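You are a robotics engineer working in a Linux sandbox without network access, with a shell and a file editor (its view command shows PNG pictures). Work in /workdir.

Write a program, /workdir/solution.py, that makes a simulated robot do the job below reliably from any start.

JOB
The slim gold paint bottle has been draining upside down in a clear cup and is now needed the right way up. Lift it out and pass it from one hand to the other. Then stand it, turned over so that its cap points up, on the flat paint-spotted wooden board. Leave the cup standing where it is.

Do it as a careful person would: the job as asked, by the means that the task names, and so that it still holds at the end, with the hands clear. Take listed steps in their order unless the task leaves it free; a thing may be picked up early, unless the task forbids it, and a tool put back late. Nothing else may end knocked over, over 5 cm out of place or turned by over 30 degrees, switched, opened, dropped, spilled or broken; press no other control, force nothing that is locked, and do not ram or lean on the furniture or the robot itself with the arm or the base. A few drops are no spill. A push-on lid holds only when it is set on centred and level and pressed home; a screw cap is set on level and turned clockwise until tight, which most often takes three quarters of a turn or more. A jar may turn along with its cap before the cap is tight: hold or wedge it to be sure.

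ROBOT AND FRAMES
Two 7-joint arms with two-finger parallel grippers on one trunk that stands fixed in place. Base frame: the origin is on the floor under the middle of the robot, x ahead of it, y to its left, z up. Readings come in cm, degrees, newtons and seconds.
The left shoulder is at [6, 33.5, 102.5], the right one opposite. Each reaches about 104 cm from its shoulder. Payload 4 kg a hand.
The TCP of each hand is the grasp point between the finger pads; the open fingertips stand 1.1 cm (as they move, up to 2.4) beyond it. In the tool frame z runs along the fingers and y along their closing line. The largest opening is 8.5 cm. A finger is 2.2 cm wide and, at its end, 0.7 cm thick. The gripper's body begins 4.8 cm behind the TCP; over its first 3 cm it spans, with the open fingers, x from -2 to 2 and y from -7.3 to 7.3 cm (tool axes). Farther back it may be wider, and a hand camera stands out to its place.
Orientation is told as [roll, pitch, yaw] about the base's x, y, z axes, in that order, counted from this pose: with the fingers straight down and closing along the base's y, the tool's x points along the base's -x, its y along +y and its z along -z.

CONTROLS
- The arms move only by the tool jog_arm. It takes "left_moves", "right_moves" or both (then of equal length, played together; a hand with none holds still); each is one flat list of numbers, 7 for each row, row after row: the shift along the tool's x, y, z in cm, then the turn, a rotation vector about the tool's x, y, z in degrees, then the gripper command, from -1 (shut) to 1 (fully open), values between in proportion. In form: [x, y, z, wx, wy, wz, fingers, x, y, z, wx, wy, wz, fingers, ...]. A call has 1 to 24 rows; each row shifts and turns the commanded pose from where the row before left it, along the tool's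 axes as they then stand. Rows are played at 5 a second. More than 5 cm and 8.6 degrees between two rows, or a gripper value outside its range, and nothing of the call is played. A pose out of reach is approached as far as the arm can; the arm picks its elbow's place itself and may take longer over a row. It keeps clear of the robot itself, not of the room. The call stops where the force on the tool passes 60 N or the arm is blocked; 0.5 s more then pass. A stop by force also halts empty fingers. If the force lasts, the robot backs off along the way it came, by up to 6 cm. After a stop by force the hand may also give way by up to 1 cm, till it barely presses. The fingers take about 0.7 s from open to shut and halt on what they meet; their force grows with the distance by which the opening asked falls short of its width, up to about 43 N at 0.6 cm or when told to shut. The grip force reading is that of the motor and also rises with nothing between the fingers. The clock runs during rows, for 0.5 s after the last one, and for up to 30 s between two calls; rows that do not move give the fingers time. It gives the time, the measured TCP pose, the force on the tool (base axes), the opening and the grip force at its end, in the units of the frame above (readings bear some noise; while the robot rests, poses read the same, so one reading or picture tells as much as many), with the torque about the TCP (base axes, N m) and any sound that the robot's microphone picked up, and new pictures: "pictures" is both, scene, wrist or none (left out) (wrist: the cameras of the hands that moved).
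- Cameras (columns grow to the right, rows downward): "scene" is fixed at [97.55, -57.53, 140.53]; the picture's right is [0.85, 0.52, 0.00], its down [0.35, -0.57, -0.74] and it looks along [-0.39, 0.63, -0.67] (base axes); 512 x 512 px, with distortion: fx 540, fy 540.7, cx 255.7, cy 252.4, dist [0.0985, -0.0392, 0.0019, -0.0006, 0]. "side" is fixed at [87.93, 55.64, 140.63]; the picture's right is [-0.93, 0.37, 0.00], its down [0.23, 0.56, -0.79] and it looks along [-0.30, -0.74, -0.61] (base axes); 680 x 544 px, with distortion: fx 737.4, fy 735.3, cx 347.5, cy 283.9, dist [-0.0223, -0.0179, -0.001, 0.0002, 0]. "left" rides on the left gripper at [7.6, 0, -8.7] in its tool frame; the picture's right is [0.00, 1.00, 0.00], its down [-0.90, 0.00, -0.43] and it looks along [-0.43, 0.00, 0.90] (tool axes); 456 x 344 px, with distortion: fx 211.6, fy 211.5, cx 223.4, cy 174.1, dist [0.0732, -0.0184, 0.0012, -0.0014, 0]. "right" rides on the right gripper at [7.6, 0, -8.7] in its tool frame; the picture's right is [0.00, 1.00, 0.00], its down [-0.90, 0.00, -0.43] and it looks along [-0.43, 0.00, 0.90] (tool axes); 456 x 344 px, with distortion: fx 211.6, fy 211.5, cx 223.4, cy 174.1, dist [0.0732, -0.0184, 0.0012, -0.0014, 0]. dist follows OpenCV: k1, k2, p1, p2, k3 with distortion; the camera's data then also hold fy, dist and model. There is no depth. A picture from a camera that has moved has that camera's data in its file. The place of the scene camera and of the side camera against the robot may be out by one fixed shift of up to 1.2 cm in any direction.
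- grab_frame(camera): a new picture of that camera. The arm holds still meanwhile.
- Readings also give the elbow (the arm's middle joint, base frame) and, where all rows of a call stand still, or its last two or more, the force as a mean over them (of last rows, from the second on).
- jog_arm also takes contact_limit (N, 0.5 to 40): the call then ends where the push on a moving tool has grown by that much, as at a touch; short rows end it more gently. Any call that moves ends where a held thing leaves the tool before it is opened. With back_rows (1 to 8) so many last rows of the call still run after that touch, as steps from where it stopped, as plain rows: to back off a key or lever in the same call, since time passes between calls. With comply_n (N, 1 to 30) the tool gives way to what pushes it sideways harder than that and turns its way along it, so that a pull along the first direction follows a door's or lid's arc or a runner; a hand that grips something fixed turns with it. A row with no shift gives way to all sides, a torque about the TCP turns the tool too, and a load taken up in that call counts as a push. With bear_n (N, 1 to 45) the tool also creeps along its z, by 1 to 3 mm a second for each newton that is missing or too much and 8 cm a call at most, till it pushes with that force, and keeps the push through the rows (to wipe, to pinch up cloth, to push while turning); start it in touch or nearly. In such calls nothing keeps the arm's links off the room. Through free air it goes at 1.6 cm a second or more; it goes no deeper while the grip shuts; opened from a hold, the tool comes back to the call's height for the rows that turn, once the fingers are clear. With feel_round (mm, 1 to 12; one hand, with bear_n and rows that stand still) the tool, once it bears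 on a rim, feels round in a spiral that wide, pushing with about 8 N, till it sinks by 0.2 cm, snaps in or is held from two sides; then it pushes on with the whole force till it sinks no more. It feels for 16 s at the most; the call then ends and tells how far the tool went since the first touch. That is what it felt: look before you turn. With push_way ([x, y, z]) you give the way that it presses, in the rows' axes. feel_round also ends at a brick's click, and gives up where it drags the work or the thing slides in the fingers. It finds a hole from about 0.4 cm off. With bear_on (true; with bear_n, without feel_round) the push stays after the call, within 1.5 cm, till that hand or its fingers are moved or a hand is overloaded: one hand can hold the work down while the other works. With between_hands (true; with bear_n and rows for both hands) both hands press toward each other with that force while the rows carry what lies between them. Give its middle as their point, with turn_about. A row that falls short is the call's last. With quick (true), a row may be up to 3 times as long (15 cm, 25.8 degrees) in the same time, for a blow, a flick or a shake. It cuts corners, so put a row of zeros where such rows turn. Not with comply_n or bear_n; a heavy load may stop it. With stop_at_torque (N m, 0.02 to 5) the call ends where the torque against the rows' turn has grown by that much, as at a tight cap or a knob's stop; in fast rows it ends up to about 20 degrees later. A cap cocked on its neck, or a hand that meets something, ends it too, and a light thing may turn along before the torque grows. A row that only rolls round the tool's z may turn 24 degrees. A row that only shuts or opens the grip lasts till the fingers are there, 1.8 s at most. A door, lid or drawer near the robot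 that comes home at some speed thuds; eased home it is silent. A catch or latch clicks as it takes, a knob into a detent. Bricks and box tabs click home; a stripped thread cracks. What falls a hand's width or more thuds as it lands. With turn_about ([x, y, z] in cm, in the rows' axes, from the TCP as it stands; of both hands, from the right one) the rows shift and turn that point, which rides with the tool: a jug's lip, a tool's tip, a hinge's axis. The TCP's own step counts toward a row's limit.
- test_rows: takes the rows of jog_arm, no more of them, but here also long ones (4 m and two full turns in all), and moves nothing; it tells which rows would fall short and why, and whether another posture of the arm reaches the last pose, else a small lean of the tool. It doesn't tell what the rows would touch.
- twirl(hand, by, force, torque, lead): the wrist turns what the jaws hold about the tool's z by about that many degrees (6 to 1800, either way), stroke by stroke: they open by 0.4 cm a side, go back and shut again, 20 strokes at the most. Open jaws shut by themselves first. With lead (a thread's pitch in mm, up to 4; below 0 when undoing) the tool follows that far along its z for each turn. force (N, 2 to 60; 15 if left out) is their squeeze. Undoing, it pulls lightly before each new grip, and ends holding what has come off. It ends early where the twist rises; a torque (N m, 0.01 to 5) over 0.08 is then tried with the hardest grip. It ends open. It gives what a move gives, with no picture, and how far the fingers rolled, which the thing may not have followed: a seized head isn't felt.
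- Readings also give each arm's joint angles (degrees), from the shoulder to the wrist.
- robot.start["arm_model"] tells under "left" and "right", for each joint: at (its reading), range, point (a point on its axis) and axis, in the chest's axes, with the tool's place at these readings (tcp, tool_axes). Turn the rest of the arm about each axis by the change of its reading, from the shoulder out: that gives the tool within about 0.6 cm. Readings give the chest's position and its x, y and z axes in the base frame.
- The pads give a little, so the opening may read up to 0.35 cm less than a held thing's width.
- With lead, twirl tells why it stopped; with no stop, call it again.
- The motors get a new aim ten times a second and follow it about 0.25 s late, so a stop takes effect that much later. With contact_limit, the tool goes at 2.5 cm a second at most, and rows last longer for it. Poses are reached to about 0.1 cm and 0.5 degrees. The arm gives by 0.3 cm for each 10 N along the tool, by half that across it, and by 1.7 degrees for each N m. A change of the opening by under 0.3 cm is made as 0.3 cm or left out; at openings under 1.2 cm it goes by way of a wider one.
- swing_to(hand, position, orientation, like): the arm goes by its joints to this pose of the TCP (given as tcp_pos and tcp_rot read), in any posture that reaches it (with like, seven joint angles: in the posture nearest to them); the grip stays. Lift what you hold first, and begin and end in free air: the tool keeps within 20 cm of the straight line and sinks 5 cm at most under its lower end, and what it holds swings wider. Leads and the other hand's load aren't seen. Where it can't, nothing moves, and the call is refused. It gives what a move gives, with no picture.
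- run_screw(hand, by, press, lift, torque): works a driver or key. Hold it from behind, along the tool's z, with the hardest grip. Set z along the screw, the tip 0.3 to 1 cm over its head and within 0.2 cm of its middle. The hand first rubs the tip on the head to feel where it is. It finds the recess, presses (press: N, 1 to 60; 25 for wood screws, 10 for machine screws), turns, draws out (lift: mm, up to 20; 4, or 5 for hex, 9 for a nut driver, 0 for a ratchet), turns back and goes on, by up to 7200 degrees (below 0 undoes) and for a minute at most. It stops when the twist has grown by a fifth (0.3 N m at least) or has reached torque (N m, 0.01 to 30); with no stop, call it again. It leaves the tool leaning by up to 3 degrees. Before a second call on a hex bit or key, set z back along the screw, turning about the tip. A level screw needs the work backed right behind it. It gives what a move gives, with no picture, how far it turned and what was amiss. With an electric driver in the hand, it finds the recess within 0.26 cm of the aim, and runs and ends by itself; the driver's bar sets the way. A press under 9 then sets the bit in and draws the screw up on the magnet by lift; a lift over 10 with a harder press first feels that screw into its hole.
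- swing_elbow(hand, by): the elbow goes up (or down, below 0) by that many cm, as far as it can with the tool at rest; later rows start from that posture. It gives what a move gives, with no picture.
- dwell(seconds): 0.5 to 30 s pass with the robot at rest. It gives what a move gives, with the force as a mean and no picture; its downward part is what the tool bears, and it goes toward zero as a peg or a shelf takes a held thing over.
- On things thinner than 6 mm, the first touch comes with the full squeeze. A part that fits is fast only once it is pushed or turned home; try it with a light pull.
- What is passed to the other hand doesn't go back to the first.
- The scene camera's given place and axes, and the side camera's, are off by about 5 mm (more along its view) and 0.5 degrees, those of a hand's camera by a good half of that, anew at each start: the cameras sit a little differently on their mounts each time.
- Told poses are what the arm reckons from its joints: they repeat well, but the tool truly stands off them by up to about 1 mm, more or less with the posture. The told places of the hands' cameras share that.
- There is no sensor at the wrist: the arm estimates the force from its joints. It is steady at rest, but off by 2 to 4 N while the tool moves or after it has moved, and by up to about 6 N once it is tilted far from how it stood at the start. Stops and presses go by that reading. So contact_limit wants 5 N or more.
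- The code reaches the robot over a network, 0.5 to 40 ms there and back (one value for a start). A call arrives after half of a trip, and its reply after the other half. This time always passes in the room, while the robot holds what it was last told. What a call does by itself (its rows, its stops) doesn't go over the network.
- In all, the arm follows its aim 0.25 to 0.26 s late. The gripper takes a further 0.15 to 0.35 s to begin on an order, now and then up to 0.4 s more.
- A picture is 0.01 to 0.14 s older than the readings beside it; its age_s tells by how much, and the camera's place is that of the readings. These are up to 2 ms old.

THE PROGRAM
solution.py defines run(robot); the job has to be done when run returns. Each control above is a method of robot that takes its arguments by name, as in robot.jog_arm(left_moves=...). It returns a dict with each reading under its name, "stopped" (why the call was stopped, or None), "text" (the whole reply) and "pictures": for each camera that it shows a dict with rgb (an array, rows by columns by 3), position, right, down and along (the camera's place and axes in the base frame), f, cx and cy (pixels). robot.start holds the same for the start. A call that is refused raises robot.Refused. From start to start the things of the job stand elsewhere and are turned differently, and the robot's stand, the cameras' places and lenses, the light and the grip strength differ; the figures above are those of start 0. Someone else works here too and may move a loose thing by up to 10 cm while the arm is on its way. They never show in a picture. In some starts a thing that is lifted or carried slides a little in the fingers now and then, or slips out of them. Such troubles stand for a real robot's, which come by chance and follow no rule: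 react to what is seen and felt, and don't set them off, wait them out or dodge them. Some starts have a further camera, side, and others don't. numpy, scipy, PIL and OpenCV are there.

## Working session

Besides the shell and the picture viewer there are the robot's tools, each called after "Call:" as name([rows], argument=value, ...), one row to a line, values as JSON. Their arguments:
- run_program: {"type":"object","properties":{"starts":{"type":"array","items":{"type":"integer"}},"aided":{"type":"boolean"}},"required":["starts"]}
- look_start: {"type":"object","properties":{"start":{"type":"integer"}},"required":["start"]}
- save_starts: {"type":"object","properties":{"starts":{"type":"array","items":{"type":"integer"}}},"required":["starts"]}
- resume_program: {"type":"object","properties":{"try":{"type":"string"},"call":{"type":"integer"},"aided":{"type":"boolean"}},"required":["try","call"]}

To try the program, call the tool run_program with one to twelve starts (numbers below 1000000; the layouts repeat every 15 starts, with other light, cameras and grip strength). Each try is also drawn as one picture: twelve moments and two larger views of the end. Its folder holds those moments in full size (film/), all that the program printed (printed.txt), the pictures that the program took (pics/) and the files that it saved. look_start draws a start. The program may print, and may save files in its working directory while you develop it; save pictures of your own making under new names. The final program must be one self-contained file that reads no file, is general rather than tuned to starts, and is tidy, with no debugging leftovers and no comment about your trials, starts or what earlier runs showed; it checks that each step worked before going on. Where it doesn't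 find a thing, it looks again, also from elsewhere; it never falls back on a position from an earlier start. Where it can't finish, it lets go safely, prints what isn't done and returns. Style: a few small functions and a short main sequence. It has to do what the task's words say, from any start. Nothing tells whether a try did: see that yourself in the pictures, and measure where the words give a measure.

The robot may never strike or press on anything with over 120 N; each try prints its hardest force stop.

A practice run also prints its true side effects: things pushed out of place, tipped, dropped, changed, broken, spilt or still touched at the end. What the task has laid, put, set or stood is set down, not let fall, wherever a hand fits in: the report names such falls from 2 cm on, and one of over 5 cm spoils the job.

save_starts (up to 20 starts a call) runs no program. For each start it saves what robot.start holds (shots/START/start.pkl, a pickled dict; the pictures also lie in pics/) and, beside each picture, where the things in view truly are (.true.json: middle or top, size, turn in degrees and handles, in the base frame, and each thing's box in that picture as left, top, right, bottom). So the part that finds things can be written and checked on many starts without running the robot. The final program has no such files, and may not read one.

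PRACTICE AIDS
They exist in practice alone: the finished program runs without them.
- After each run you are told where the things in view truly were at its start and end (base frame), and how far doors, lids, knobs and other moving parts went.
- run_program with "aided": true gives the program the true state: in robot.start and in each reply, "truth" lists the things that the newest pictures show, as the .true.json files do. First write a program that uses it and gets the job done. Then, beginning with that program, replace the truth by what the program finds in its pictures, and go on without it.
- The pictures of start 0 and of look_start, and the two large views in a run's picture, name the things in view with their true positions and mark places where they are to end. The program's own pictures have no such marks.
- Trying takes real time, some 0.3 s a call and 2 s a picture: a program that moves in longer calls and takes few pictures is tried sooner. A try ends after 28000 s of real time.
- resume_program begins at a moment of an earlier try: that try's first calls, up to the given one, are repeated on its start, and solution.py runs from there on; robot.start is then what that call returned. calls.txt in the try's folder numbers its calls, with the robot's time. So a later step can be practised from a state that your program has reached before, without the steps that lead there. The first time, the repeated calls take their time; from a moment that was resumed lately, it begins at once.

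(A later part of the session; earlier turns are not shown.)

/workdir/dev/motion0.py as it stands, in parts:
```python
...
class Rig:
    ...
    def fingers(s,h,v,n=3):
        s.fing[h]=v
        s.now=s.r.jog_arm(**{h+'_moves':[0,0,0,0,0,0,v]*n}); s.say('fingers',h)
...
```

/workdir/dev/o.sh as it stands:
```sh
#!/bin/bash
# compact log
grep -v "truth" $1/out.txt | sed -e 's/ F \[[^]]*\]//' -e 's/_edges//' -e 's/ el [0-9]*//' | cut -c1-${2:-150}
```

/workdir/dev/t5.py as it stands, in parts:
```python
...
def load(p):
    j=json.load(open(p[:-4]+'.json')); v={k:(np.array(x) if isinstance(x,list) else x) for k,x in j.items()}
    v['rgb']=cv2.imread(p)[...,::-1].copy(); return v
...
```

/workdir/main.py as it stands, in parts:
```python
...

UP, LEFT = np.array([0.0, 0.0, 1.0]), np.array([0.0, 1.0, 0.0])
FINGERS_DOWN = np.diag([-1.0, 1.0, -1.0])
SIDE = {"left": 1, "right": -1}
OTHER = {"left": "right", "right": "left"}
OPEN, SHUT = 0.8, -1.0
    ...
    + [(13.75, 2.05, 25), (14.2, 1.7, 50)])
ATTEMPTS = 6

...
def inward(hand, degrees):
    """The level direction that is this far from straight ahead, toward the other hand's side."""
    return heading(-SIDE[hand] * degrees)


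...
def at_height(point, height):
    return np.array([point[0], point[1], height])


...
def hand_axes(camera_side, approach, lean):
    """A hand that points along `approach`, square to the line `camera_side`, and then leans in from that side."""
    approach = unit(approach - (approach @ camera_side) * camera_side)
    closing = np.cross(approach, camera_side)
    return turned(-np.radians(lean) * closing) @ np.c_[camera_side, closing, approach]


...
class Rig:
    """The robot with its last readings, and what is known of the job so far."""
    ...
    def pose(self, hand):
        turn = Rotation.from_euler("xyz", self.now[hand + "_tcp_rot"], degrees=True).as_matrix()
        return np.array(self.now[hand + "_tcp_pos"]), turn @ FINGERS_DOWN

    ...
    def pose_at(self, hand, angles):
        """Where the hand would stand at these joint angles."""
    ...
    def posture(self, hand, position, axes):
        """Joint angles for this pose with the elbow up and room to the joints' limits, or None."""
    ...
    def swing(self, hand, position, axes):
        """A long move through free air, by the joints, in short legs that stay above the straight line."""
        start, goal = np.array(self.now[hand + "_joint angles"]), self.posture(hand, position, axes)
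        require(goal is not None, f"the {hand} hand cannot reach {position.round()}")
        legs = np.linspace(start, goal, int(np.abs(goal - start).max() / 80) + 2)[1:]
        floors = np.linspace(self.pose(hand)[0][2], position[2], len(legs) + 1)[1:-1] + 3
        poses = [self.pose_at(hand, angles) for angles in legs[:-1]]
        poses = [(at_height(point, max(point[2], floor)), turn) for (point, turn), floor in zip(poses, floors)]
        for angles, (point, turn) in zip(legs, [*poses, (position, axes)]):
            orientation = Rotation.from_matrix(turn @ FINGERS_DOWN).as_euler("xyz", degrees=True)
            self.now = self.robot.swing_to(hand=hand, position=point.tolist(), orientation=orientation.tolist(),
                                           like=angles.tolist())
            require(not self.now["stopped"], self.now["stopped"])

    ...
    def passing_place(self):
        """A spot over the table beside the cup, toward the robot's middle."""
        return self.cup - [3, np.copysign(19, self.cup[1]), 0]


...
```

```bash
cd /workdir && dev/o.sh runs/021_start42 190 | head -90; cat runs/021_start42/printed.txt
```

```text
PLAN [['drop', 'left', 2]]
5 swing r t 4.4 [65.84, -18.02, 105.84] w 8.52 0.1 [-32, 35, -63, 88, 31, 40, 80]  
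6 swing r t 9.0 [65.85, -8.96, 98.98] w 8.52 0.0 [-28, 50, -45, 113, 53, -34, 1]  
7 swing l t 13.2 [59.92, 69.75, 107.44] w 8.52 0.1 [-50, 25, -28, 88, 39, 35, -73]  
8 swing l t 17.8 [65.85, 30.9, 99.0] w 8.52 0.1 [-54, 52, -43, 103, 106, -42, -39]  
   fit bottle [84.11  8.98 87.25  0.09  0.14 -1.09] [0.42 0.42]
13 swing l t 26.1 [74.7, 15.71, 93.5] w 8.52 0.1 [-29, 60, -45, 105, 39, -33, 25]  
   fit bottle [84.13  8.86 87.26  0.11  0.13 -1.18] [0.49 0.41]
18 jog_a l t 32.9 [79.96, 11.52, 91.64] w 7.64 0.2 [-22, 66, -44, 93, 39, -30, 24]  
   fit bottle [84.22  8.88 87.29  0.09  0.12 -1.03] [0.49 0.4 ]
23 jog_a l t 38.4 [84.04, 8.51, 90.42] w 7.64 0.0 [-17, 70, -44, 83, 39, -26, 23]  
24 jog_a l t 40.1 [83.97, 8.48, 90.39] w 4.44 43.8 [-16, 69, -43, 84, 38, -26, 23]  
25 jog_a l t 42.0 [84.11, 8.51, 103.87] w 4.4 43.3 [-19, 58, -50, 82, 38, -13, 17]  
   fit bottle [ 84.3    9.02 100.44   0.08   0.12  -0.99] [0.41]
27 swing r t 45.5 [65.58, -28.81, 98.96] w 8.52 0.0 [-52, 51, -43, 105, 101, -40, -34]  
28 swing l t 49.5 [84.17, 2.02, 105.96] w 4.4 42.6 [-16, 63, -56, 78, 43, -15, -44]  
### DROP left
31 swing l t 57.3 [83.54, -3.74, 104.99] w 0.0 35.6 [-12, 71, -60, 75, 48, -21, -104]  
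32 swing l t 61.0 [82.15, -8.84, 100.96] w 0.0 35.2 [-8, 81, -62, 72, 56, -29, -166]  
33 jog_a l t 62.5 [82.24, -8.8, 92.0] w 0.0 35.4 [-9, 96, -72, 68, 67, -26, -159]  
34 jog_a l t 64.4 [82.24, -8.81, 91.98] w 7.68 0.0 [-9, 96, -72, 68, 67, -26, -159]  
35 jog_a l t 65.8 [74.56, 0.31, 90.95] w 7.68 0.1 [-24, 94, -67, 91, 60, -33, -148]  
36 jog_a l t 66.8 [74.59, 0.37, 99.05] w 7.68 0.1 [-25, 85, -70, 94, 50, -30, -146]  
37 jog_a r t 68.2 [65.55, -28.78, 98.99] w 7.72 0.1 [-52, 51, -43, 106, 101, -40, -34]  
38 swing l t 71.7 [73.28, 13.84, 102.03] w 7.68 0.1 [-38, 69, -57, 98, 77, -35, -93]  
39 swing l t 75.2 [67.67, 29.0, 98.99] w 7.68 0.1 [-51, 53, -43, 101, 104, -40, -39]  
40 swing r t 78.0 [67.63, -10.94, 99.0] w 7.72 0.0 [-30, 51, -45, 110, 61, -32, -5]  
   fit bottle [77.95  2.31 78.26  0.79  0.72  0.01] [0.49 0.48]
45 swing l t 85.6 [89.0, 21.3, 98.56] w 7.68 0.1 [-16, 57, -50, 67, 74, 25, 32]  
46 swing_to REFUSED it found no way there; nothing moved
47 jog_a l t 86.7 [88.99, 21.31, 98.52] w 7.68 0.0 [-16, 57, -50, 67, 74, 25, 32]  
48 jog_a r t 87.8 [67.65, -10.98, 99.02] w 7.72 0.1 [-30, 51, -45, 110, 61, -32, -6]  
49 swing r t 89.2 [61.32, -17.66, 99.02] w 7.72 0.1 [-43, 47, -45, 120, 69, -38, -7]  
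50 swing l t 93.2 [61.3, 22.32, 99.04] w 7.68 0.2 [-49, 48, -45, 118, 82, -38, -16]  
   fit bottle [77.95  2.25 78.25  0.84  0.76 -0.02] [0.49 0.43]
55 swing l t 101.3 [82.33, 16.6, 98.51] w 7.68 0.1 [-17, 53, -53, 73, 60, 30, 46]  
56 swing l t 104.5 [71.76, -0.68, 92.04] w 7.68 0.0 [20, 64, -46, 35, 54, 81, 90]  
   fit bottle [77.66  1.82 78.75  0.82  0.72 -0.08] [0.51 0.42]
61 jog_a l t 110.7 [73.59, -0.64, 84.72] w 7.68 0.1 [19, 70, -46, 34, 53, 75, 93]  
   fit bottle [72.18 -3.17 81.42 -0.41 -0.38  0.8 ] [0.5  0.37]
66 jog_a l t 114.7 [73.59, -0.6, 84.77] w 7.68 0.1 [19, 70, -46, 34, 53, 75, 92]  
67 jog_a l t 116.2 [70.69, -0.68, 96.47] w 7.68 0.0 [21, 62, -46, 31, 49, 86, 95]  
68 jog_a l t 116.9 [70.67, -0.69, 98.89] w 7.68 0.1 [23, 61, -46, 25, 49, 90, 98]  
69 jog_a r t 118.0 [61.32, -17.66, 99.01] w 7.72 0.0 [-43, 47, -45, 120, 69, -38, -7]  
70 swing l t 121.7 [84.57, 17.8, 101.99] w 7.68 0.1 [-14, 52, -51, 66, 57, 35, 50]  
71 swing l t 126.0 [61.0, 21.82, 99.01] w 7.68 0.0 [-49, 47, -45, 119, 80, -39, -15]  
72 swing r t 127.0 [61.05, -18.19, 99.04] w 7.72 0.0 [-44, 47, -45, 120, 70, -38, -8]  
   fit bottle [77.89  2.29 78.29  0.87  0.79 -0.01] [0.5  0.42]
77 swing l t 135.1 [81.77, 15.74, 98.52] w 7.68 0.0 [-16, 52, -53, 73, 58, 30, 47]  
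78 swing l t 138.2 [71.57, -0.76, 92.01] w 7.68 0.1 [21, 63, -45, 37, 53, 80, 89]  
   fit bottle [77.65  1.83 78.77  0.87  0.77 -0.09] [0.5  0.42]
83 jog_a l t 144.6 [73.65, -0.59, 84.77] w 7.68 0.0 [20, 70, -45, 33, 52, 76, 93]  
   fit bottle [77.75  1.92 78.53  0.87  0.77 -0.07] [0.52 0.35]
88 jog_a l t 150.2 [74.86, -0.38, 79.74] w 7.68 0.1 [20, 74, -43, 33, 53, 71, 92]  
89 jog_a l t 152.1 [74.92, -0.4, 79.85] w 4.4 43.8 [20, 74, -43, 33, 53, 71, 92]  
90 jog_a l t 154.1 [74.87, -0.44, 93.5] w 4.4 43.8 [25, 70, -42, 13, 49, 89, 104]  
   fit bottle [77.48  1.54 91.78  0.75  0.66 -0.09] [0.31]
92 swing r t 156.9 [65.57, -28.79, 99.02] w 7.72 0.0 [-54, 53, -46, 105, 103, -38, -36]  
93 swing_to REFUSED it found no way there; nothing moved
94 jog_a r t 158.2 [65.57, -28.79, 99.01] w 7.72 0.0 [-54, 53, -46, 105, 103, -38, -36]  
95 jog_a l t 159.8 [74.74, -0.32, 96.54] w 4.4 43.2 [29, 71, -41, 1, 49, 95, 109]  
96 swing_to REFUSED it found no way there; nothing moved
97 jog_a l t 165.2 [74.61, -0.28, 86.99] w 4.36 43.9 [20, 70, -44, 30, 51, 77, 95]  
98 jog_a l t 170.0 [74.63, -0.27, 79.87] w 4.36 43.6 [19, 73, -42, 36, 52, 69, 91] STOP stopped in row 21 (left hand): the force on the tool changed by as much as was asked; the commanded po
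99 jog_a l t 171.5 [74.55, -0.23, 79.88] w 7.68 0.1 [19, 73, -42, 37, 52, 69, 91]  
100 jog_a l t 173.0 [71.46, -0.38, 91.39] w 7.64 0.0 [19, 62, -43, 39, 48, 77, 91]  
101 jog_a l t 174.1 [71.44, -0.45, 99.01] w 7.64 0.0 [23, 61, -42, 24, 46, 89, 98]  
102 swing l t 177.7 [84.69, 18.57, 101.96] w 7.64 0.1 [-14, 51, -49, 65, 54, 35, 52]  
103 swing l t 182.0 [60.8, 21.58, 99.02] w 7.68 0.0 [-49, 47, -45, 119, 80, -38, -15]  
104 swing r t 184.5 [60.84, -18.4, 99.01] w 7.72 0.1 [-44, 47, -45, 121, 71, -38, -8]  
   fit bottle [77.58  2.39 78.28  0.86  0.79 -0.01] [0.5  0.43]
109 swing l t 192.0 [81.29, 15.61, 98.5] w 7.68 0.1 [-17, 52, -54, 74, 60, 31, 45]  
110 swing l t 195.1 [71.28, -0.73, 91.94] w 7.68 0.1 [20, 63, -45, 38, 54, 79, 88]  
   fit bottle [77.42  1.98 78.75  0.82  0.73 -0.08] [0.51 0.43]
115 jog_a l t 201.2 [73.32, -0.44, 84.85] w 7.68 0.0 [19, 69, -45, 36, 53, 74, 91]  
   fit bottle [77.46  2.   78.54  0.88  0.79 -0.07] [0.53 0.35]
120 jog_a l t 206.8 [74.57, -0.39, 79.64] w 7.64 0.2 [20, 74, -43, 33, 53, 71, 92]  
121 jog_a l t 208.7 [74.6, -0.34, 79.69] w 4.4 43.2 [20, 74, -43, 34, 53, 71, 92]  
122 jog_a l t 210.7 [74.51, -0.44, 93.49] w 4.4 43.1 [25, 70, -43, 13, 49, 89, 103]  
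   fit bottle [77.12  1.64 92.13  0.75  0.66 -0.07] [0.31]
124 swing r t 213.5 [65.52, -28.85, 98.95] w 7.72 0.0 [-54, 53, -46, 105, 103, -39, -35]  
125 swing_to REFUSED it found no way there; nothing moved
126 jog_a r t 214.7 [65.51, -28.8, 98.97] w 7.72 0.1 [-54, 53, -46, 105, 103, -39, -35]  
127 jog_a l t 216.3 [74.42, -0.34, 96.46] w 4.4 43.7 [29, 71, -42, 1, 50, 96, 109]  
128 swing_to REFUSED it found no way there; nothing moved
129 jog_a l t 221.7 [74.35, -0.38, 86.94] w 4.4 43.1 [21, 70, -42, 29, 50, 78, 96]  
130 jog_a l t 226.5 [74.46, -0.46, 79.7] w 4.4 44.0 [20, 74, -43, 35, 53, 70, 92] STOP stopped in row 21 (left hand): the force on the tool changed by as much as was asked; the commanded pos
131 jog_a l t 228.4 [74.41, -0.46, 79.71] w 7.68 0.1 [19, 74, -43, 35, 53, 70, 91]  
132 jog_a l t 229.9 [71.37, -0.67, 91.23] w 7.68 0.0 [20, 63, -43, 37, 49, 79, 92]  
133 jog_a l t 231.1 [71.33, -0.66, 99.03] w 7.68 0.1 [24, 62, -42, 22, 47, 91, 99]  
Trouble: the bottle has left the left hand
Trouble: it found no way there; nothing moved
Trouble: the bottle has moved
Trouble: it found no way there; nothing moved
Trouble: it found no way there; nothing moved
Trouble: it found no way there; nothing moved
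Not done: the bottle is not standing on the board, nor has it changed hands.
```

```bash
cd /workdir && dev/o.sh runs/021_start43 190 | head -110; cat runs/021_start43/printed.txt
```

```text
PLAN [['drop', 'left', 3]]
5 swing l t 3.4 [74.02, 24.23, 109.58] w 8.51 0.1 [3, 36, -19, 54, 25, 68, 101]  
6 swing l t 6.5 [77.59, 30.88, 105.85] w 8.51 0.0 [-36, 42, -58, 82, 49, 30, 51]  
7 swing l t 10.9 [62.79, 23.45, 98.98] w 8.51 0.1 [-49, 49, -44, 114, 87, -38, -21]  
8 swing r t 16.6 [61.82, -47.1, 104.03] w 8.51 0.1 [8, 23, 24, 85, 1, 51, -56]  
9 swing r t 22.5 [62.88, -16.43, 99.06] w 8.51 0.0 [-40, 47, -45, 118, 68, -36, -8]  
   fit bottle [79.12  4.01 86.9   0.09  0.13 -1.1 ] [0.47 0.43]
14 swing l t 29.5 [69.68, 10.79, 93.13] w 8.51 0.0 [-24, 58, -44, 114, 26, -43, 34]  
   fit bottle [79.08  3.96 86.98  0.09  0.16 -1.32] [0.51 0.42]
19 jog_a l t 35.5 [75.06, 6.48, 91.48] w 7.65 0.1 [-16, 62, -42, 102, 23, -37, 34]  
   fit bottle [79.06  3.98 86.98  0.08  0.16 -1.22] [0.49 0.42]
24 jog_a l t 40.8 [78.92, 3.64, 90.13] w 7.65 0.1 [-11, 66, -42, 93, 21, -34, 35]  
25 jog_a l t 43.0 [78.88, 3.63, 90.1] w 4.45 26.4 [-11, 66, -42, 93, 21, -34, 35]  
26 jog_a l t 44.9 [78.9, 3.68, 103.95] w 4.45 26.4 [-13, 50, -45, 92, 16, -20, 30]  
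   fit bottle [ 79.27   4.04 100.56   0.08   0.13  -0.99] [0.36]
28 swing r t 48.0 [60.15, -33.57, 99.0] w 8.51 0.0 [-63, 50, -45, 110, 109, -44, -36]  
29 swing l t 52.2 [79.61, -1.97, 105.92] w 4.45 26.8 [-9, 55, -47, 87, 23, -25, -35]  
30 swing l t 56.1 [78.95, -7.89, 105.01] w 4.45 26.5 [-5, 62, -48, 84, 29, -33, -98]  
### DROP left
33 swing l t 63.8 [76.78, -13.53, 100.98] w 0.0 22.0 [0, 72, -48, 80, 39, -42, -163]  
34 jog_a l t 65.3 [76.82, -13.68, 92.04] w 0.0 21.7 [-1, 86, -54, 77, 46, -43, -156]  
35 jog_a l t 67.4 [76.79, -13.7, 92.02] w 7.68 0.0 [-1, 86, -54, 77, 46, -43, -156]  
36 jog_a l t 68.8 [69.15, -4.44, 90.97] w 7.68 0.2 [-14, 84, -51, 99, 47, -54, -149]  
37 jog_a l t 69.9 [69.08, -4.53, 99.01] w 7.68 0.1 [-15, 74, -54, 103, 40, -50, -150]  
38 jog_a r t 71.4 [60.15, -33.57, 99.0] w 7.71 0.0 [-63, 50, -44, 110, 109, -44, -36]  
39 swing l t 75.5 [67.42, 9.03, 102.07] w 7.68 0.1 [-33, 61, -50, 109, 64, -44, -85]  
40 swing l t 79.3 [62.65, 24.09, 99.03] w 7.68 0.0 [-50, 48, -44, 114, 88, -39, -22]  
41 swing r t 82.4 [62.61, -15.96, 99.04] w 7.71 0.1 [-40, 47, -45, 118, 67, -37, -8]  
   fit bottle [ 88.33 -17.51  77.91  -0.5   -1.06  -0.04] [0.4  0.57]
46 swing r t 93.0 [83.75, -26.69, 98.47] w 7.71 0.0 [-28, 53, -49, 75, 34, 18, 33]  
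47 swing r t 95.6 [85.0, -20.68, 92.0] w 7.71 0.0 [-14, 67, -45, 40, 12, 56, 65]  
   fit bottle [ 88.23 -17.79  77.78  -0.54  -1.1   -0.06] [0.4  0.72]
52 jog_a r t 102.8 [87.46, -17.61, 82.63] w 7.71 0.0 [-10, 76, -43, 36, 12, 49, 66]  
   fit bottle [ 88.21 -17.91  77.89  -0.32  -0.63  -0.01] [0.34 0.64]
57 jog_a r t 108.0 [89.33, -15.27, 78.75] w 7.71 0.1 [-4, 82, -42, 25, 13, 52, 67]  
58 jog_a r t 110.2 [89.32, -15.27, 78.78] w 4.35 26.7 [-4, 82, -42, 25, 13, 52, 67]  
59 jog_a r t 112.6 [89.35, -15.22, 92.82] w 4.35 26.7 [0, 76, -40, 10, 12, 71, 63]  
   fit bottle [ 88.34 -17.56  91.89  -0.45  -0.9   -0.02] [0.32]
61 swing l t 116.2 [60.12, 6.42, 99.02] w 7.68 0.0 [-25, 46, -45, 124, 40, -41, 12]  
62 swing_to REFUSED it found no way there; nothing moved
63 jog_a l t 117.4 [60.13, 6.43, 99.03] w 7.68 0.1 [-25, 46, -45, 124, 40, -41, 12]  
64 jog_a r t 119.2 [89.14, -15.19, 96.18] w 4.35 27.1 [2, 75, -39, 3, 12, 76, 63]  
65 swing r t 122.2 [72.72, -11.09, 93.12] w 4.35 26.6 [-11, 60, -43, 51, 3, 64, 81]  
66 jog_a r t 127.5 [72.71, -11.1, 83.55] w 4.35 26.8 [-13, 67, -44, 57, 6, 54, 84]  
67 jog_a r t 130.9 [72.78, -11.07, 78.9] w 4.35 26.6 [-12, 71, -43, 58, 6, 50, 86] STOP stopped in row 14 (right hand): the force on the tool changed by as much as was asked; the commanded p
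68 jog_a r t 132.4 [72.7, -11.13, 78.89] w 7.65 0.1 [-13, 71, -43, 58, 6, 50, 86]  
69 jog_a r t 133.8 [71.7, -18.02, 88.64] w 7.65 0.0 [-20, 62, -45, 58, 5, 61, 87]  
70 jog_a r t 135.1 [71.64, -17.97, 99.01] w 7.65 0.0 [-18, 56, -46, 49, 3, 73, 83]  
71 swing r t 138.4 [80.14, -47.91, 102.05] w 7.65 0.0 [-46, 50, -57, 76, 49, 27, 34]  
72 swing r t 142.8 [56.1, -33.54, 98.95] w 7.65 0.1 [-66, 48, -43, 117, 107, -47, -30]  
73 swing l t 143.9 [56.17, 6.43, 99.02] w 7.68 0.1 [-25, 44, -44, 131, 36, -46, 16]  
   fit bottle [ 72.5  -13.45  78.     0.02  -1.18  -0.04] [0.51 0.55]
78 swing r t 151.9 [87.21, -34.02, 98.5] w 7.65 0.0 [-24, 53, -48, 70, 71, 28, 20]  
79 swing r t 155.8 [70.46, -6.98, 92.04] w 7.65 0.2 [20, 65, -44, 30, 54, 93, 50]  
   fit bottle [ 72.52 -13.96  78.18   0.    -1.24  -0.01] [0.39 0.58]
84 jog_a r t 162.5 [71.64, -9.05, 83.87] w 7.65 0.1 [18, 70, -41, 36, 55, 85, 46]  
   fit bottle [ 72.62 -13.87  77.74   0.03  -1.1   -0.15] [0.23 0.56]
89 jog_a r t 167.7 [72.31, -10.28, 79.19] w 7.65 0.1 [10, 70, -45, 47, 56, 74, 45]  
90 jog_a r t 169.4 [72.31, -10.25, 79.23] w 4.35 26.4 [10, 70, -45, 47, 56, 74, 45]  
91 jog_a r t 171.6 [72.34, -10.1, 94.69] w 4.35 26.4 [14, 62, -45, 31, 50, 91, 55]  
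   fit bottle [ 72.61 -13.48  93.2    0.02  -1.    -0.04] [0.37]
93 swing l t 173.1 [60.18, 6.42, 99.0] w 7.68 0.0 [-26, 46, -46, 123, 40, -39, 12]  
94 swing r t 177.8 [89.55, -12.02, 100.85] w 4.19 23.3 [-7, 58, -47, 54, 49, 31, 124]  
95 swing r t 182.8 [76.8, -13.61, 101.01] w 4.19 23.7 [-26, 64, -36, 92, 70, -54, 168]  
96 jog_a r t 184.3 [76.83, -13.52, 92.01] w 4.19 23.2 [-24, 74, -33, 88, 71, -59, 174]  
   fit bottle [ 77.7  -12.49  94.72   0.07   0.08   0.99] [0.54]
98 jog_a l t 191.7 [72.05, -4.72, 100.77] w 7.68 0.1 [-11, 54, -49, 94, 37, -18, 3]  
   fit bottle [ 77.63 -12.57  94.52   0.07   0.08   0.99] [0.53]
100 jog_a l t 196.5 [77.85, -12.33, 97.8] w 7.68 0.0 [0, 64, -47, 76, 38, -12, 4]  
101 jog_a l t 198.2 [77.88, -12.28, 97.93] w 4.32 26.7 [0, 64, -48, 75, 38, -11, 4]  
102 jog_a r t 199.7 [76.85, -13.49, 91.98] w 7.65 0.0 [-24, 74, -32, 88, 71, -59, 173]  
103 jog_a r t 201.6 [65.31, -27.31, 90.36] w 7.65 0.0 [-38, 70, -19, 104, 82, -76, 175]  
104 swing r t 206.4 [64.18, -33.51, 96.24] w 7.65 0.0 [-49, 65, -27, 97, 100, -73, 96]  
105 swing r t 211.0 [62.44, -41.75, 99.09] w 7.65 0.1 [-61, 61, -34, 90, 117, -69, 18]  
106 swing r t 215.4 [60.14, -52.55, 98.99] w 7.65 0.0 [-71, 58, -38, 83, 131, -67, -56]  
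   fit board [ 71.26 -33.33  10.24] [0.44]
110 swing l t 219.0 [70.55, -24.29, 101.46] w 4.32 26.0 [14, 63, -61, 60, 70, 27, -28]  
111 swing l t 223.3 [71.27, -33.37, 99.03] w 4.29 24.8 [34, 68, -44, 56, 130, 35, -99]  
112 swing r t 224.5 [55.0, -53.64, 99.04] w 7.65 0.0 [-76, 55, -36, 87, 133, -71, -53]  
   fit bottle [ 71.12 -33.3   95.88   0.    -0.     1.  ] [0.49]
   fit board [ 71.15 -33.37  10.19] [0.44]
117 jog_a l t 227.3 [71.27, -33.46, 88.68] w 4.29 24.9 [34, 77, -44, 57, 146, 38, -112]  
   fit bottle [ 71.11 -33.35  85.49  -0.     0.     1.  ] [0.4]
   fit board [ 71.15 -33.41   9.85] [0.42]
122 jog_a l t 230.6 [71.31, -33.43, 86.65] w 4.29 24.6 [34, 79, -44, 56, 149, 38, -114] STOP stopped in row 9 (left hand): the force on the tool changed by as much as was asked; the commande
   fit bottle [ 71.16 -33.32  83.48  -0.01   0.01   1.  ] [0.37]
   fit board [ 71.1  -33.42  11.07] [0.46]
127 jog_a l t 233.2 [71.32, -33.43, 86.65] w 7.65 0.2 [34, 79, -44, 56, 149, 38, -114]  
128 jog_a l t 234.7 [60.4, -25.66, 90.88] w 7.65 0.0 [28, 67, -48, 91, 152, 59, -125]  
   fit bottle [ 71.24 -33.24  83.37  -0.01  -0.01   1.08] [0.51 0.5 ]
   fit board [ 71.15 -33.38  10.56] [0.43]
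Trouble: the bottle has left the left hand
Trouble: it found no way there; nothing moved
Done: the bottle has changed hands and stands cap up on the board.
```

```bash
cd /workdir && sed -n 88,96p runs/021_start42/calls.txt | cut -c1-260; cat main.py > solution.py; cat >> solution.py <<'EOF'


def run(robot):
    np.set_printoptions(precision=1, suppress=True, linewidth=200)
    import pickle
    s0 = pickle.load(open('/workdir/dev/model_start.pkl', 'rb'))
    robot.start.setdefault('arm_model', s0['arm_model'])
    robot.start.setdefault('pictures', {})
    rig = Rig(robot)
    rig.fingers['left'] = SHUT
    rig.cup = np.array([85., 10, 76])
    hand = 'left'
    position, axes = rig.passing_place() + 25 * UP, hand_axes(-UP, inward(hand, 50), 5)
    start, goal = np.array(rig.now[hand + "_joint angles"]), rig.posture(hand, position, axes)
    print(start, goal)
    legs = np.linspace(start, goal, int(np.abs(goal - start).max() / 80) + 2)[1:]
    floors = np.linspace(rig.pose(hand)[0][2], position[2], len(legs) + 1)[1:-1] + 3
    for a, f in zip(legs, floors):
        p, t = rig.pose_at(hand, a)
        print(a, p, f, rig.posture(hand, at_height(p, max(f, p[2])), t))
    p, t = rig.pose_at(hand, legs[0])
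    for name, pt, like in (('raised', at_height(p, max(p[2], floors[0])), legs[0]), ('plain', p, legs[0])):
        o = Rotation.from_matrix(t @ FINGERS_DOWN).as_euler("xyz", degrees=True)
        try:
            n = robot.swing_to(hand=hand, position=pt.tolist(), orientation=o.tolist(), like=like.tolist())
            print(name, 'ok', n['left_joint angles']); break
        except robot.Refused as e:
            print(name, 'refused', e)
EOF
ls shots | head -3; cp shots/$(ls shots | head -1)/start.pkl dev/model_start.pkl
```

```text
88 152.1 s jog_arm
89 154.1 s jog_arm
90 154.1 s grab_frame
91 156.9 s swing_to
92 158.2 s jog_arm
93 159.8 s jog_arm
94 165.2 s jog_arm
95 170.0 s jog_arm
96 171.5 s jog_arm
0
1
10
```

Call:
resume_program(try="021_start42", call=92, aided=true)

```text
start 42: the program ran to its end; ended at 163 s after 2 calls; force stops 0; side effects: drip cup tipped; drip cup was pushed out of place; gold paint is still touched; picture: runs/022_start42/film.png
truly, at the start (base frame, cm): gold paint bottle middle [84.2, 8.8, 86.4], turned -54.0 degrees; drying board middle [74.9, -23.0, 76.3], turned 78.0 degrees
truly, at the end (base frame, cm): gold paint bottle middle [83.2, -0.6, 85.4], turned 179.0 degrees; drying board middle [74.9, -23.0, 76.3], turned 78.0 degrees; gold paint bottle cap middle [82.1, 7.1, 82.1], turned 179.0 degrees; clear drip cup middle [83.0, 10.0, 79.5], turned -48.0 degrees; rough plaster cast middle [101.0, 10.0, 76.6], turned -90.0 degrees; single doorway tile middle [98.0, -22.5, 78.9], turned -90.0 degrees; yellow stippling brush middle [105.2, -7.4, 76.4], turned -6.0 degrees; stirring rod middle [106.5, 2.5, 76.3], turned 0.0 degrees; blue mop brush middle [107.2, -2.8, 76.4], turned 1.0 degrees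; red basecoat brush middle [106.5, -13.2, 76.4], turned 5.0 degrees; primed floor tile middle [106.5, -23.0, 76.4], turned -89.0 degrees; grey floor tile middle [98.0, -31.0, 76.4], turned -85.0 degrees; sanding block middle [112.5, 10.5, 77.5], turned -81.0 degrees; bare floor tile middle [106.5, -31.0, 76.3], turned -93.0 degrees; brown paint pot lid middle [116.5, -21.2, 79.9], turned -90.0 degrees; brown paint pot middle [116.5, -21.2, 78.0], turned -90.0 degrees
[ 25.4  69.8 -42.4  12.8  49.   89.  103.6] [  -6.9   78.7  -58.3   72.1   54.3  -31.2 -168. ]
[ 17.3  72.  -46.4  27.6  50.3  59.   35.7] [83.1 -4.1 88.6] 98.4575 None
[  9.3  74.2 -50.4  42.4  51.6  28.9 -32.2] [86.6 -8.4 87.7] 100.305 [ 13.1  65.8 -45.   32.1  34.8  41.7 -22. ]
[   1.2   76.5  -54.3   57.2   53.    -1.1 -100.1] [ 85.9 -11.   92.1] 102.1525 [  4.1  64.9 -45.3  54.9 -20.    7.1 -40.5]
raised refused it found no way there; nothing moved
plain ok [17.5, 71.8, -45.2, 27.7, 49.2, 58.8, 35.9]
```

```bash
cd /workdir && cp main.py dev/main_v3.py && python - <<'EOF'
s = open('main.py').read()
s = s.replace('''UP, LEFT = np.array([0.0, 0.0, 1.0]), np.array([0.0, 1.0, 0.0])
''', '''UP, LEFT = np.array([0.0, 0.0, 1.0]), np.array([0.0, 1.0, 0.0])
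UP_AND_BACK = np.array([-0.5, 0.0, 1.0])  # a way to gain height that takes no more reach
''')
s = s.replace('''        poses = [(at_height(point, max(point[2], floor)), turn) for (point, turn), floor in zip(poses, floors)]
''', '''        poses = [(point + max(floor - point[2], 0) * UP_AND_BACK, turn) for (point, turn), floor in zip(poses, floors)]
''')
s = s.replace('ATTEMPTS = 6', 'ATTEMPTS = 8')
open('main.py', 'w').write(s)
EOF
awk 'length > 120' main.py; cat main.py dev/hooks.py dev/faults.py > solution.py
cat > dev/plan.json <<'EOF'
{"36": [["toss","right",2,0,-6,0]],
 "42": [["drop","left",2]],
 "43": [["drop","left",3]],
 "47": [["drop","left",4]],
 "48": [["drop","right",2]],
 "49": [["drop","left",5]]}
EOF
dev/o.sh runs/021_start36 150 | sed -n 28,120p; cat runs/021_start36/printed.txt
```

```text
40 swing l t 82.7 [69.51, 17.04, 97.71] w 7.64 0.0 [-43, 72, -54, 103, 83, -39, -92]  
41 swing l t 87.0 [65.12, 30.49, 98.96] w 7.64 0.0 [-54, 52, -43, 104, 105, -42, -37]  
   fit board [ 75.01  -7.09 111.4 ] [0.37]
45 swing r t 90.8 [79.85, -6.4, 102.25] w 4.41 34.2 [-18, 57, -41, 89, 56, -30, -17]  
46 swing r t 93.8 [75.05, -7.3, 98.1] w 4.41 34.2 [-17, 52, -44, 103, 12, -29, 27]  
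### DROP right
50 swing l t 102.7 [58.45, 12.94, 99.01] w 7.64 0.1 [-36, 45, -45, 127, 54, -41, 5]  
51 jog_a l t 103.8 [58.39, 12.88, 98.99] w 7.64 0.1 [-36, 45, -45, 127, 54, -41, 5]  
52 jog_a r t 105.7 [75.07, -7.29, 98.11] w 7.64 0.0 [6, 42, -18, 71, 2, 35, 17]  
53 jog_a r t 107.0 [69.26, -11.34, 107.81] w 7.64 0.1 [0, 29, -22, 76, -1, 43, 20]  
54 jog_a r t 108.2 [69.29, -11.31, 99.03] w 7.64 0.1 [0, 33, -22, 86, -1, 29, 21]  
55 swing r t 111.0 [77.8, -29.4, 102.02] w 7.64 0.1 [-33, 41, -45, 92, 39, 6, 7]  
56 swing r t 114.9 [65.25, -28.98, 99.0] w 7.64 0.0 [-53, 51, -44, 106, 102, -40, -34]  
57 swing l t 116.3 [65.29, 10.99, 98.96] w 7.64 0.0 [-32, 50, -46, 114, 57, -34, -1]  
   fit bottle [79.89 -5.02 79.    0.85  0.57 -0.02] [0.48 0.28]
62 swing r t 124.2 [90.99, -29.99, 98.47] w 7.64 0.0 [-23, 59, -49, 65, 69, 21, -10]  
63 swing r t 127.8 [79.36, -5.43, 92.0] w 7.64 0.1 [10, 67, -45, 28, 39, 74, 5]  
   fit bottle [79.77 -5.06 79.    0.99  0.66  0.01] [0.46 0.42]
68 jog_a r t 134.0 [80.88, -4.2, 84.56] w 7.64 0.0 [11, 72, -43, 30, 40, 66, 3]  
   fit bottle [79.81 -5.09 78.85  1.    0.66 -0.01] [0.41 0.41]
73 jog_a r t 140.1 [82.5, -3.38, 79.89] w 7.64 0.1 [13, 78, -42, 22, 39, 65, 6]  
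74 jog_a r t 141.8 [82.51, -3.37, 79.98] w 4.45 34.9 [13, 78, -42, 22, 39, 66, 6]  
75 jog_a r t 144.3 [82.35, -3.48, 90.0] w 4.45 34.9 [18, 76, -41, 4, 37, 81, 12]  
   fit bottle [79.68 -5.26 89.11  0.82  0.54 -0.02] [0.54]
77 jog_a r t 145.5 [82.18, -3.49, 91.98] w 4.45 34.2 [19, 76, -41, 1, 36, 84, 13]  
   fit bottle [79.49 -5.27 91.11  0.83  0.55 -0.01] [0.55]
79 swing l t 149.0 [65.18, 30.45, 99.0] w 7.64 0.0 [-54, 52, -43, 105, 104, -42, -36]  
   fit board [ 74.97  -7.09 110.76] [0.37]
83 jog_a l t 150.8 [65.16, 30.41, 98.99] w 7.64 0.1 [-54, 51, -43, 105, 104, -42, -36]  
84 jog_a r t 152.3 [82.07, -3.6, 92.99] w 4.45 34.5 [19, 75, -41, 1, 36, 84, 13]  
85 swing r t 154.3 [79.32, -5.81, 93.13] w 4.45 34.2 [7, 66, -45, 30, 33, 72, 34]  
86 jog_a r t 159.6 [79.26, -5.68, 83.55] w 4.45 34.5 [5, 70, -43, 40, 34, 59, 32]  
87 jog_a r t 162.5 [79.28, -5.64, 80.09] w 4.45 34.8 [5, 72, -42, 41, 34, 56, 32] STOP stopped in row 12 (right hand): the force on the tool changed b
88 jog_a r t 164.2 [79.22, -5.59, 80.09] w 7.72 0.0 [5, 72, -42, 42, 34, 56, 32]  
89 jog_a r t 166.4 [76.19, -8.86, 91.22] w 7.72 0.1 [0, 60, -44, 49, 30, 61, 32]  
90 jog_a r t 167.6 [76.22, -8.77, 98.97] w 7.72 0.0 [2, 57, -44, 39, 28, 72, 34]  
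91 swing r t 170.9 [85.86, -33.22, 102.02] w 7.72 0.1 [-29, 51, -51, 72, 56, 24, 12]  
92 swing r t 174.9 [61.09, -28.47, 99.0] w 7.72 0.1 [-57, 49, -44, 114, 98, -41, -28]  
93 swing l t 178.3 [61.12, 11.34, 99.03] w 7.64 0.0 [-33, 47, -45, 122, 53, -38, 4]  
   fit bottle [77.76 -8.42 79.21  0.56  0.92 -0.07] [0.48 0.3 ]
98 swing r t 186.3 [88.87, -34.13, 98.53] w 7.72 0.1 [-26, 56, -50, 65, 60, 26, 10]  
99 swing r t 189.9 [77.67, -8.5, 92.08] w 7.72 0.0 [7, 68, -47, 24, 34, 82, 35]  
   fit bottle [77.82 -8.39 79.08  0.59  1.04  0.04] [0.46 0.45]
104 jog_a r t 195.9 [78.4, -7.29, 84.7] w 7.72 0.2 [1, 71, -48, 38, 33, 64, 35]  
   fit bottle [77.82 -8.51 78.99  0.59  1.02 -0.  ] [0.43 0.39]
109 jog_a r t 201.0 [79.36, -5.81, 79.94] w 7.72 0.1 [6, 76, -46, 31, 33, 66, 36]  
110 jog_a r t 202.7 [79.36, -5.82, 79.97] w 4.45 34.3 [6, 76, -46, 31, 33, 66, 36]  
111 jog_a r t 205.4 [79.45, -5.81, 92.67] w 4.45 35.0 [12, 72, -45, 11, 30, 85, 40]  
   fit bottle [77.91 -8.46 92.01  0.5   0.86 -0.01] [0.52]
113 swing l t 209.1 [65.13, 30.45, 98.96] w 7.64 0.0 [-54, 52, -43, 105, 104, -42, -36]  
   fit board [ 74.98  -7.15 110.96] [0.37]
117 jog_a l t 210.9 [65.13, 30.4, 98.98] w 7.64 0.1 [-54, 52, -43, 105, 104, -42, -36]  
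118 jog_a r t 212.4 [79.23, -5.86, 95.21] w 4.45 34.6 [14, 73, -45, 1, 30, 91, 42]  
119 swing r t 214.6 [79.29, -5.92, 92.96] w 4.45 34.0 [7, 66, -45, 29, 32, 72, 35]  
120 jog_a r t 219.9 [79.38, -5.99, 83.4] w 4.45 34.9 [5, 70, -42, 39, 33, 60, 33]  
121 jog_a r t 222.7 [79.45, -6.03, 79.96] w 4.45 34.7 [5, 72, -41, 40, 33, 56, 33] STOP stopped in row 11 (right hand): the force on the tool changed 
122 jog_a r t 224.2 [79.45, -6.03, 79.96] w 7.72 0.1 [5, 72, -41, 40, 33, 56, 33]  
123 jog_a r t 225.5 [76.43, -9.26, 91.05] w 7.72 0.1 [0, 60, -43, 48, 30, 62, 32]  
124 jog_a r t 226.6 [76.46, -9.22, 99.05] w 7.72 0.1 [3, 57, -43, 37, 28, 74, 35]  
125 swing r t 230.1 [86.24, -33.83, 102.07] w 7.72 0.0 [-29, 51, -50, 71, 56, 24, 12]  
126 swing r t 234.1 [61.17, -28.59, 99.07] w 7.72 0.2 [-56, 48, -44, 113, 98, -41, -29]  
127 swing l t 237.5 [61.14, 11.44, 99.01] w 7.64 0.2 [-34, 47, -45, 122, 53, -38, 4]  
   fit bottle [78.02 -8.74 79.23  0.54  0.9  -0.06] [0.48 0.32]
132 swing r t 245.2 [89.29, -34.67, 98.52] w 7.72 0.1 [-26, 56, -48, 65, 59, 25, 11]  
133 swing r t 248.7 [77.94, -8.89, 92.03] w 7.72 0.0 [7, 68, -44, 22, 31, 82, 37]  
   fit bottle [78.1  -8.67 79.1   0.55  0.99  0.04] [0.46 0.46]
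138 jog_a r t 254.5 [78.74, -7.6, 84.79] w 7.72 0.0 [2, 70, -46, 36, 30, 65, 38]  
   fit bottle [78.11 -8.82 78.94  0.48  0.85 -0.02] [0.42 0.4 ]
143 jog_a r t 259.4 [79.67, -6.1, 79.83] w 7.72 0.1 [7, 77, -43, 28, 30, 67, 38]  
144 jog_a r t 261.7 [79.72, -6.07, 79.86] w 4.45 34.3 [7, 77, -43, 28, 30, 67, 38]  
145 jog_a r t 263.1 [79.72, -6.06, 89.29] w 0.0 0.2 [10, 72, -43, 17, 28, 79, 39] STOP stopped in row 6 (right hand): the held thing left the tool; th
146 jog_a l t 264.2 [61.14, 11.43, 99.01] w 7.64 0.0 [-34, 47, -45, 122, 53, -38, 4]  
147 jog_a r t 266.1 [79.71, -6.07, 89.27] w 7.64 0.1 [10, 73, -43, 17, 28, 80, 40]  
148 jog_a r t 267.7 [77.66, -9.55, 100.57] w 7.64 0.1 [10, 66, -42, 8, 26, 94, 42]  
149 jog_a r t 268.6 [77.69, -9.55, 99.02] w 7.64 0.2 [8, 65, -42, 16, 26, 88, 40]  
150 swing r t 273.0 [90.23, -38.02, 102.05] w 7.64 0.1 [-25, 55, -47, 60, 56, 30, 13]  
151 swing r t 277.4 [61.46, -28.77, 99.04] w 7.64 0.1 [-56, 49, -44, 113, 98, -42, -29]  
152 swing l t 278.2 [61.5, 11.13, 98.99] w 7.64 0.0 [-33, 47, -45, 121, 52, -38, 3]  
   fit bottle [78.81 -6.58 79.24  0.6   1.02 -0.08] [0.5 0.3]
157 swing r t 285.2 [86.39, -28.75, 98.48] w 7.64 0.2 [-27, 55, -51, 74, 64, 20, 6]  
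158 swing r t 288.4 [77.04, -5.73, 92.01] w 7.64 0.0 [8, 62, -44, 40, 39, 68, 27]  
   fit bottle [78.84 -6.61 79.09  0.52  0.96  0.03] [0.47 0.47]
163 jog_a r t 295.1 [78.7, -5.06, 84.8] w 7.64 0.0 [4, 67, -44, 47, 39, 55, 29]  
   fit bottle [79.04 -6.51 78.31  0.48  0.89  0.13] [0.25 0.5 ]
168 jog_a r t 300.5 [80.27, -3.8, 79.59] w 7.64 0.0 [2, 72, -45, 50, 39, 43, 30]  
169 jog_a r t 302.9 [80.3, -3.81, 79.63] w 4.41 34.4 [2, 72, -45, 50, 39, 43, 30]  
170 jog_a r t 305.0 [80.34, -3.74, 93.81] w 4.41 34.2 [4, 63, -47, 40, 34, 59, 33]  
   fit bottle [78.83 -6.5  93.59  0.49  0.87 -0.01] [0.47]
172 swing l t 308.7 [65.14, 30.43, 99.02] w 7.64 0.1 [-54, 51, -43, 105, 104, -42, -36]  
   fit board [ 75.    -7.11 110.84] [0.37]
176 jog_a l t 310.5 [65.14, 30.4, 99.02] w 7.64 0.1 [-54, 51, -43, 105, 104, -42, -36]  
177 jog_a r t 311.8 [80.26, -3.68, 98.07] w 4.33 32.5 [5, 62, -47, 34, 32, 65, 34]  
178 swing r t 314.8 [77.79, -5.4, 92.45] w 4.33 33.2 [5, 71, -43, 20, 15, 80, 74]  
Trouble: the bottle has left the right hand
Trouble: the bottle cannot be stood on the board with this grip
Trouble: the bottle cannot be stood on the board with this grip
Trouble: the bottle has left the right hand
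Trouble: the bottle cannot be stood on the board with this grip
Trouble: the bottle has left the right hand
Not done: the bottle is not standing on the board.
```

Call:
run_program(starts=[36,42,43,47,48,49], aided=true)

```text
start 36: the program ran to its end; ended at 488 s after 275 calls; force stops 0; side effects: gold paint was dropped, not set down; picture: runs/023_start36/film.png
truly, at the start (base frame, cm): gold paint bottle middle [84.2, 8.9, 86.4], turned -54.0 degrees; drying board middle [75.1, -7.5, 76.3], turned 111.0 degrees
truly, at the end (base frame, cm): gold paint bottle middle [78.4, -8.4, 78.7], turned -29.0 degrees; drying board middle [75.1, -7.5, 76.3], turned 111.0 degrees; gold paint bottle cap middle [82.6, -1.0, 78.7], turned -29.0 degrees; clear drip cup middle [85.0, 10.0, 81.0], turned -90.0 degrees; single doorway tile middle [98.0, -22.5, 78.9], turned -90.0 degrees; yellow stippling brush middle [105.2, -7.4, 76.4], turned -6.0 degrees; grey floor tile middle [98.0, -31.0, 76.4], turned -85.0 degrees; rough plaster cast middle [101.0, 10.0, 76.6], turned -90.0 degrees; red basecoat brush middle [106.5, -13.2, 76.4], turned 5.0 degrees; stirring rod middle [106.5, 2.5, 76.3], turned 0.0 degrees; blue mop brush middle [107.2, -2.8, 76.4], turned 1.0 degrees; primed floor tile middle [106.5, -23.0, 76.4], turned -89.0 degrees; bare floor tile middle [106.5, -31.0, 76.3], turned -93.0 degrees
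Trouble: the bottle has left the right hand
Trouble: the bottle cannot be stood on the board with this grip
Trouble: the bottle has left the right hand
Trouble: the bottle cannot be stood on the board with this grip
Trouble: the bottle has left the right hand
Trouble: the bottle cannot be stood on the board with this grip
Trouble: the bottle cannot be stood on the board with this grip
Trouble: the bottle cannot be stood on the board with this grip
Not done: the bottle is not standing on the board.

start 42: the program ran to its end; ended at 182 s after 104 calls; force stops 0; side effects: none; picture: runs/023_start42/film.png
truly, at the start (base frame, cm): gold paint bottle middle [84.2, 8.8, 86.4], turned -54.0 degrees; drying board middle [74.9, -23.0, 76.3], turned 78.0 degrees
truly, at the end (base frame, cm): gold paint bottle middle [75.2, -22.9, 84.3], turned -171.0 degrees; drying board middle [74.9, -23.0, 76.3], turned 78.0 degrees; gold paint bottle cap middle [75.2, -22.9, 92.7], turned -171.0 degrees; clear drip cup middle [84.9, 11.0, 81.0], turned -95.0 degrees; single doorway tile middle [98.0, -22.5, 78.9], turned -90.0 degrees; grey floor tile middle [98.0, -31.0, 76.4], turned -85.0 degrees
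Trouble: the bottle has left the left hand
Done: the bottle has changed hands and stands cap up on the board.

start 43: the program ran to its end; ended at 292 s after 165 calls; force stops 0; side effects: none; picture: runs/023_start43/film.png
truly, at the start (base frame, cm): gold paint bottle middle [79.2, 3.9, 86.4], turned -54.0 degrees; drying board middle [71.5, -33.3, 76.3], turned 10.0 degrees; clear drip cup middle [80.0, 5.0, 81.0], turned -90.0 degrees; gold paint bottle cap middle [79.9, 4.8, 78.1], turned -54.0 degrees
truly, at the end (base frame, cm): gold paint bottle middle [71.4, -33.4, 84.3], turned 72.0 degrees; drying board middle [71.5, -33.3, 76.3], turned 10.0 degrees; gold paint bottle cap middle [71.4, -33.4, 92.7], turned 72.0 degrees; single doorway tile middle [93.0, -27.5, 78.9], turned -90.0 degrees; grey floor tile middle [93.0, -36.0, 76.4], turned -85.0 degrees; clear drip cup middle [80.0, 5.0, 81.0], turned -90.0 degrees; primed floor tile middle [101.5, -28.0, 76.4], turned -89.0 degrees; bare floor tile middle [101.5, -36.0, 76.3], turned -93.0 degrees
Trouble: the bottle has left the left hand
Trouble: the bottle has left the right hand
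Trouble: it found no way there; nothing moved
Done: the bottle has changed hands and stands cap up on the board.

start 47: the program ran to its end; ended at 179 s after 104 calls; force stops 0; side effects: none; picture: runs/023_start47/film.png
truly, at the start (base frame, cm): gold paint bottle middle [79.2, 8.8, 86.4], turned -54.0 degrees; drying board middle [75.9, -19.0, 76.3], turned 82.0 degrees; clear drip cup middle [80.0, 10.0, 81.0], turned -90.0 degrees; gold paint bottle cap middle [79.9, 9.8, 78.1], turned -54.0 degrees
truly, at the end (base frame, cm): gold paint bottle middle [75.6, -19.2, 84.3], turned -83.0 degrees; drying board middle [75.9, -19.0, 76.3], turned 82.0 degrees; gold paint bottle cap middle [75.6, -19.2, 92.7], turned -83.0 degrees; clear drip cup middle [80.0, 10.0, 81.0], turned -90.0 degrees; single doorway tile middle [93.0, -22.5, 78.9], turned -90.0 degrees; grey floor tile middle [93.0, -31.0, 76.4], turned -85.0 degrees; yellow stippling brush middle [100.2, -7.4, 76.4], turned -6.0 degrees; red basecoat brush middle [101.5, -13.2, 76.4], turned 5.0 degrees; rough plaster cast middle [96.0, 10.0, 76.6], turned -90.0 degrees; primed floor tile middle [101.5, -23.0, 76.4], turned -89.0 degrees; stirring rod middle [101.5, 2.5, 76.3], turned 0.0 degrees; blue mop brush middle [102.2, -2.8, 76.4], turned 1.0 degrees; bare floor tile middle [101.5, -31.0, 76.3], turned -93.0 degrees
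Trouble: the bottle has left the left hand
Done: the bottle has changed hands and stands cap up on the board.

start 48: the program ran to its end; ended at 109 s after 75 calls; force stops 0; side effects: none; picture: runs/023_start48/film.png
truly, at the start (base frame, cm): gold paint bottle middle [74.2, 3.8, 86.4], turned -54.0 degrees; drying board middle [65.3, -18.9, 76.3], turned 167.0 degrees
truly, at the end (base frame, cm): gold paint bottle middle [65.5, -18.7, 84.3], turned -49.0 degrees; drying board middle [65.3, -18.9, 76.3], turned 167.0 degrees; gold paint bottle cap middle [65.5, -18.7, 92.7], turned -49.0 degrees; clear drip cup middle [75.1, 5.1, 81.0], turned -90.0 degrees; single doorway tile middle [88.0, -27.5, 78.9], turned -90.0 degrees; grey floor tile middle [88.0, -36.0, 76.4], turned -85.0 degrees; rough plaster cast middle [91.0, 5.0, 76.6], turned -90.0 degrees; primed floor tile middle [96.5, -28.0, 76.4], turned -89.0 degrees
Done: the bottle has changed hands and stands cap up on the board.

start 49: the program ran to its end; ended at 150 s after 99 calls; force stops 0; side effects: none; picture: runs/023_start49/film.png
truly, at the start (base frame, cm): gold paint bottle middle [79.2, 8.8, 86.4], turned -54.0 degrees; drying board middle [71.5, -17.8, 76.3], turned -55.0 degrees
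truly, at the end (base frame, cm): gold paint bottle middle [71.3, -18.2, 84.3], turned -10.0 degrees; drying board middle [71.5, -17.8, 76.3], turned -55.0 degrees; gold paint bottle cap middle [71.3, -18.2, 92.7], turned -10.0 degrees; clear drip cup middle [80.0, 10.0, 81.0], turned -90.0 degrees; single doorway tile middle [93.0, -22.5, 78.9], turned -90.0 degrees; grey floor tile middle [93.0, -31.0, 76.4], turned -85.0 degrees; rough plaster cast middle [96.0, 10.0, 76.6], turned -90.0 degrees; yellow stippling brush middle [100.2, -7.4, 76.4], turned -6.0 degrees
Trouble: the bottle has left the left hand
Done: the bottle has changed hands and stands cap up on the board.
```

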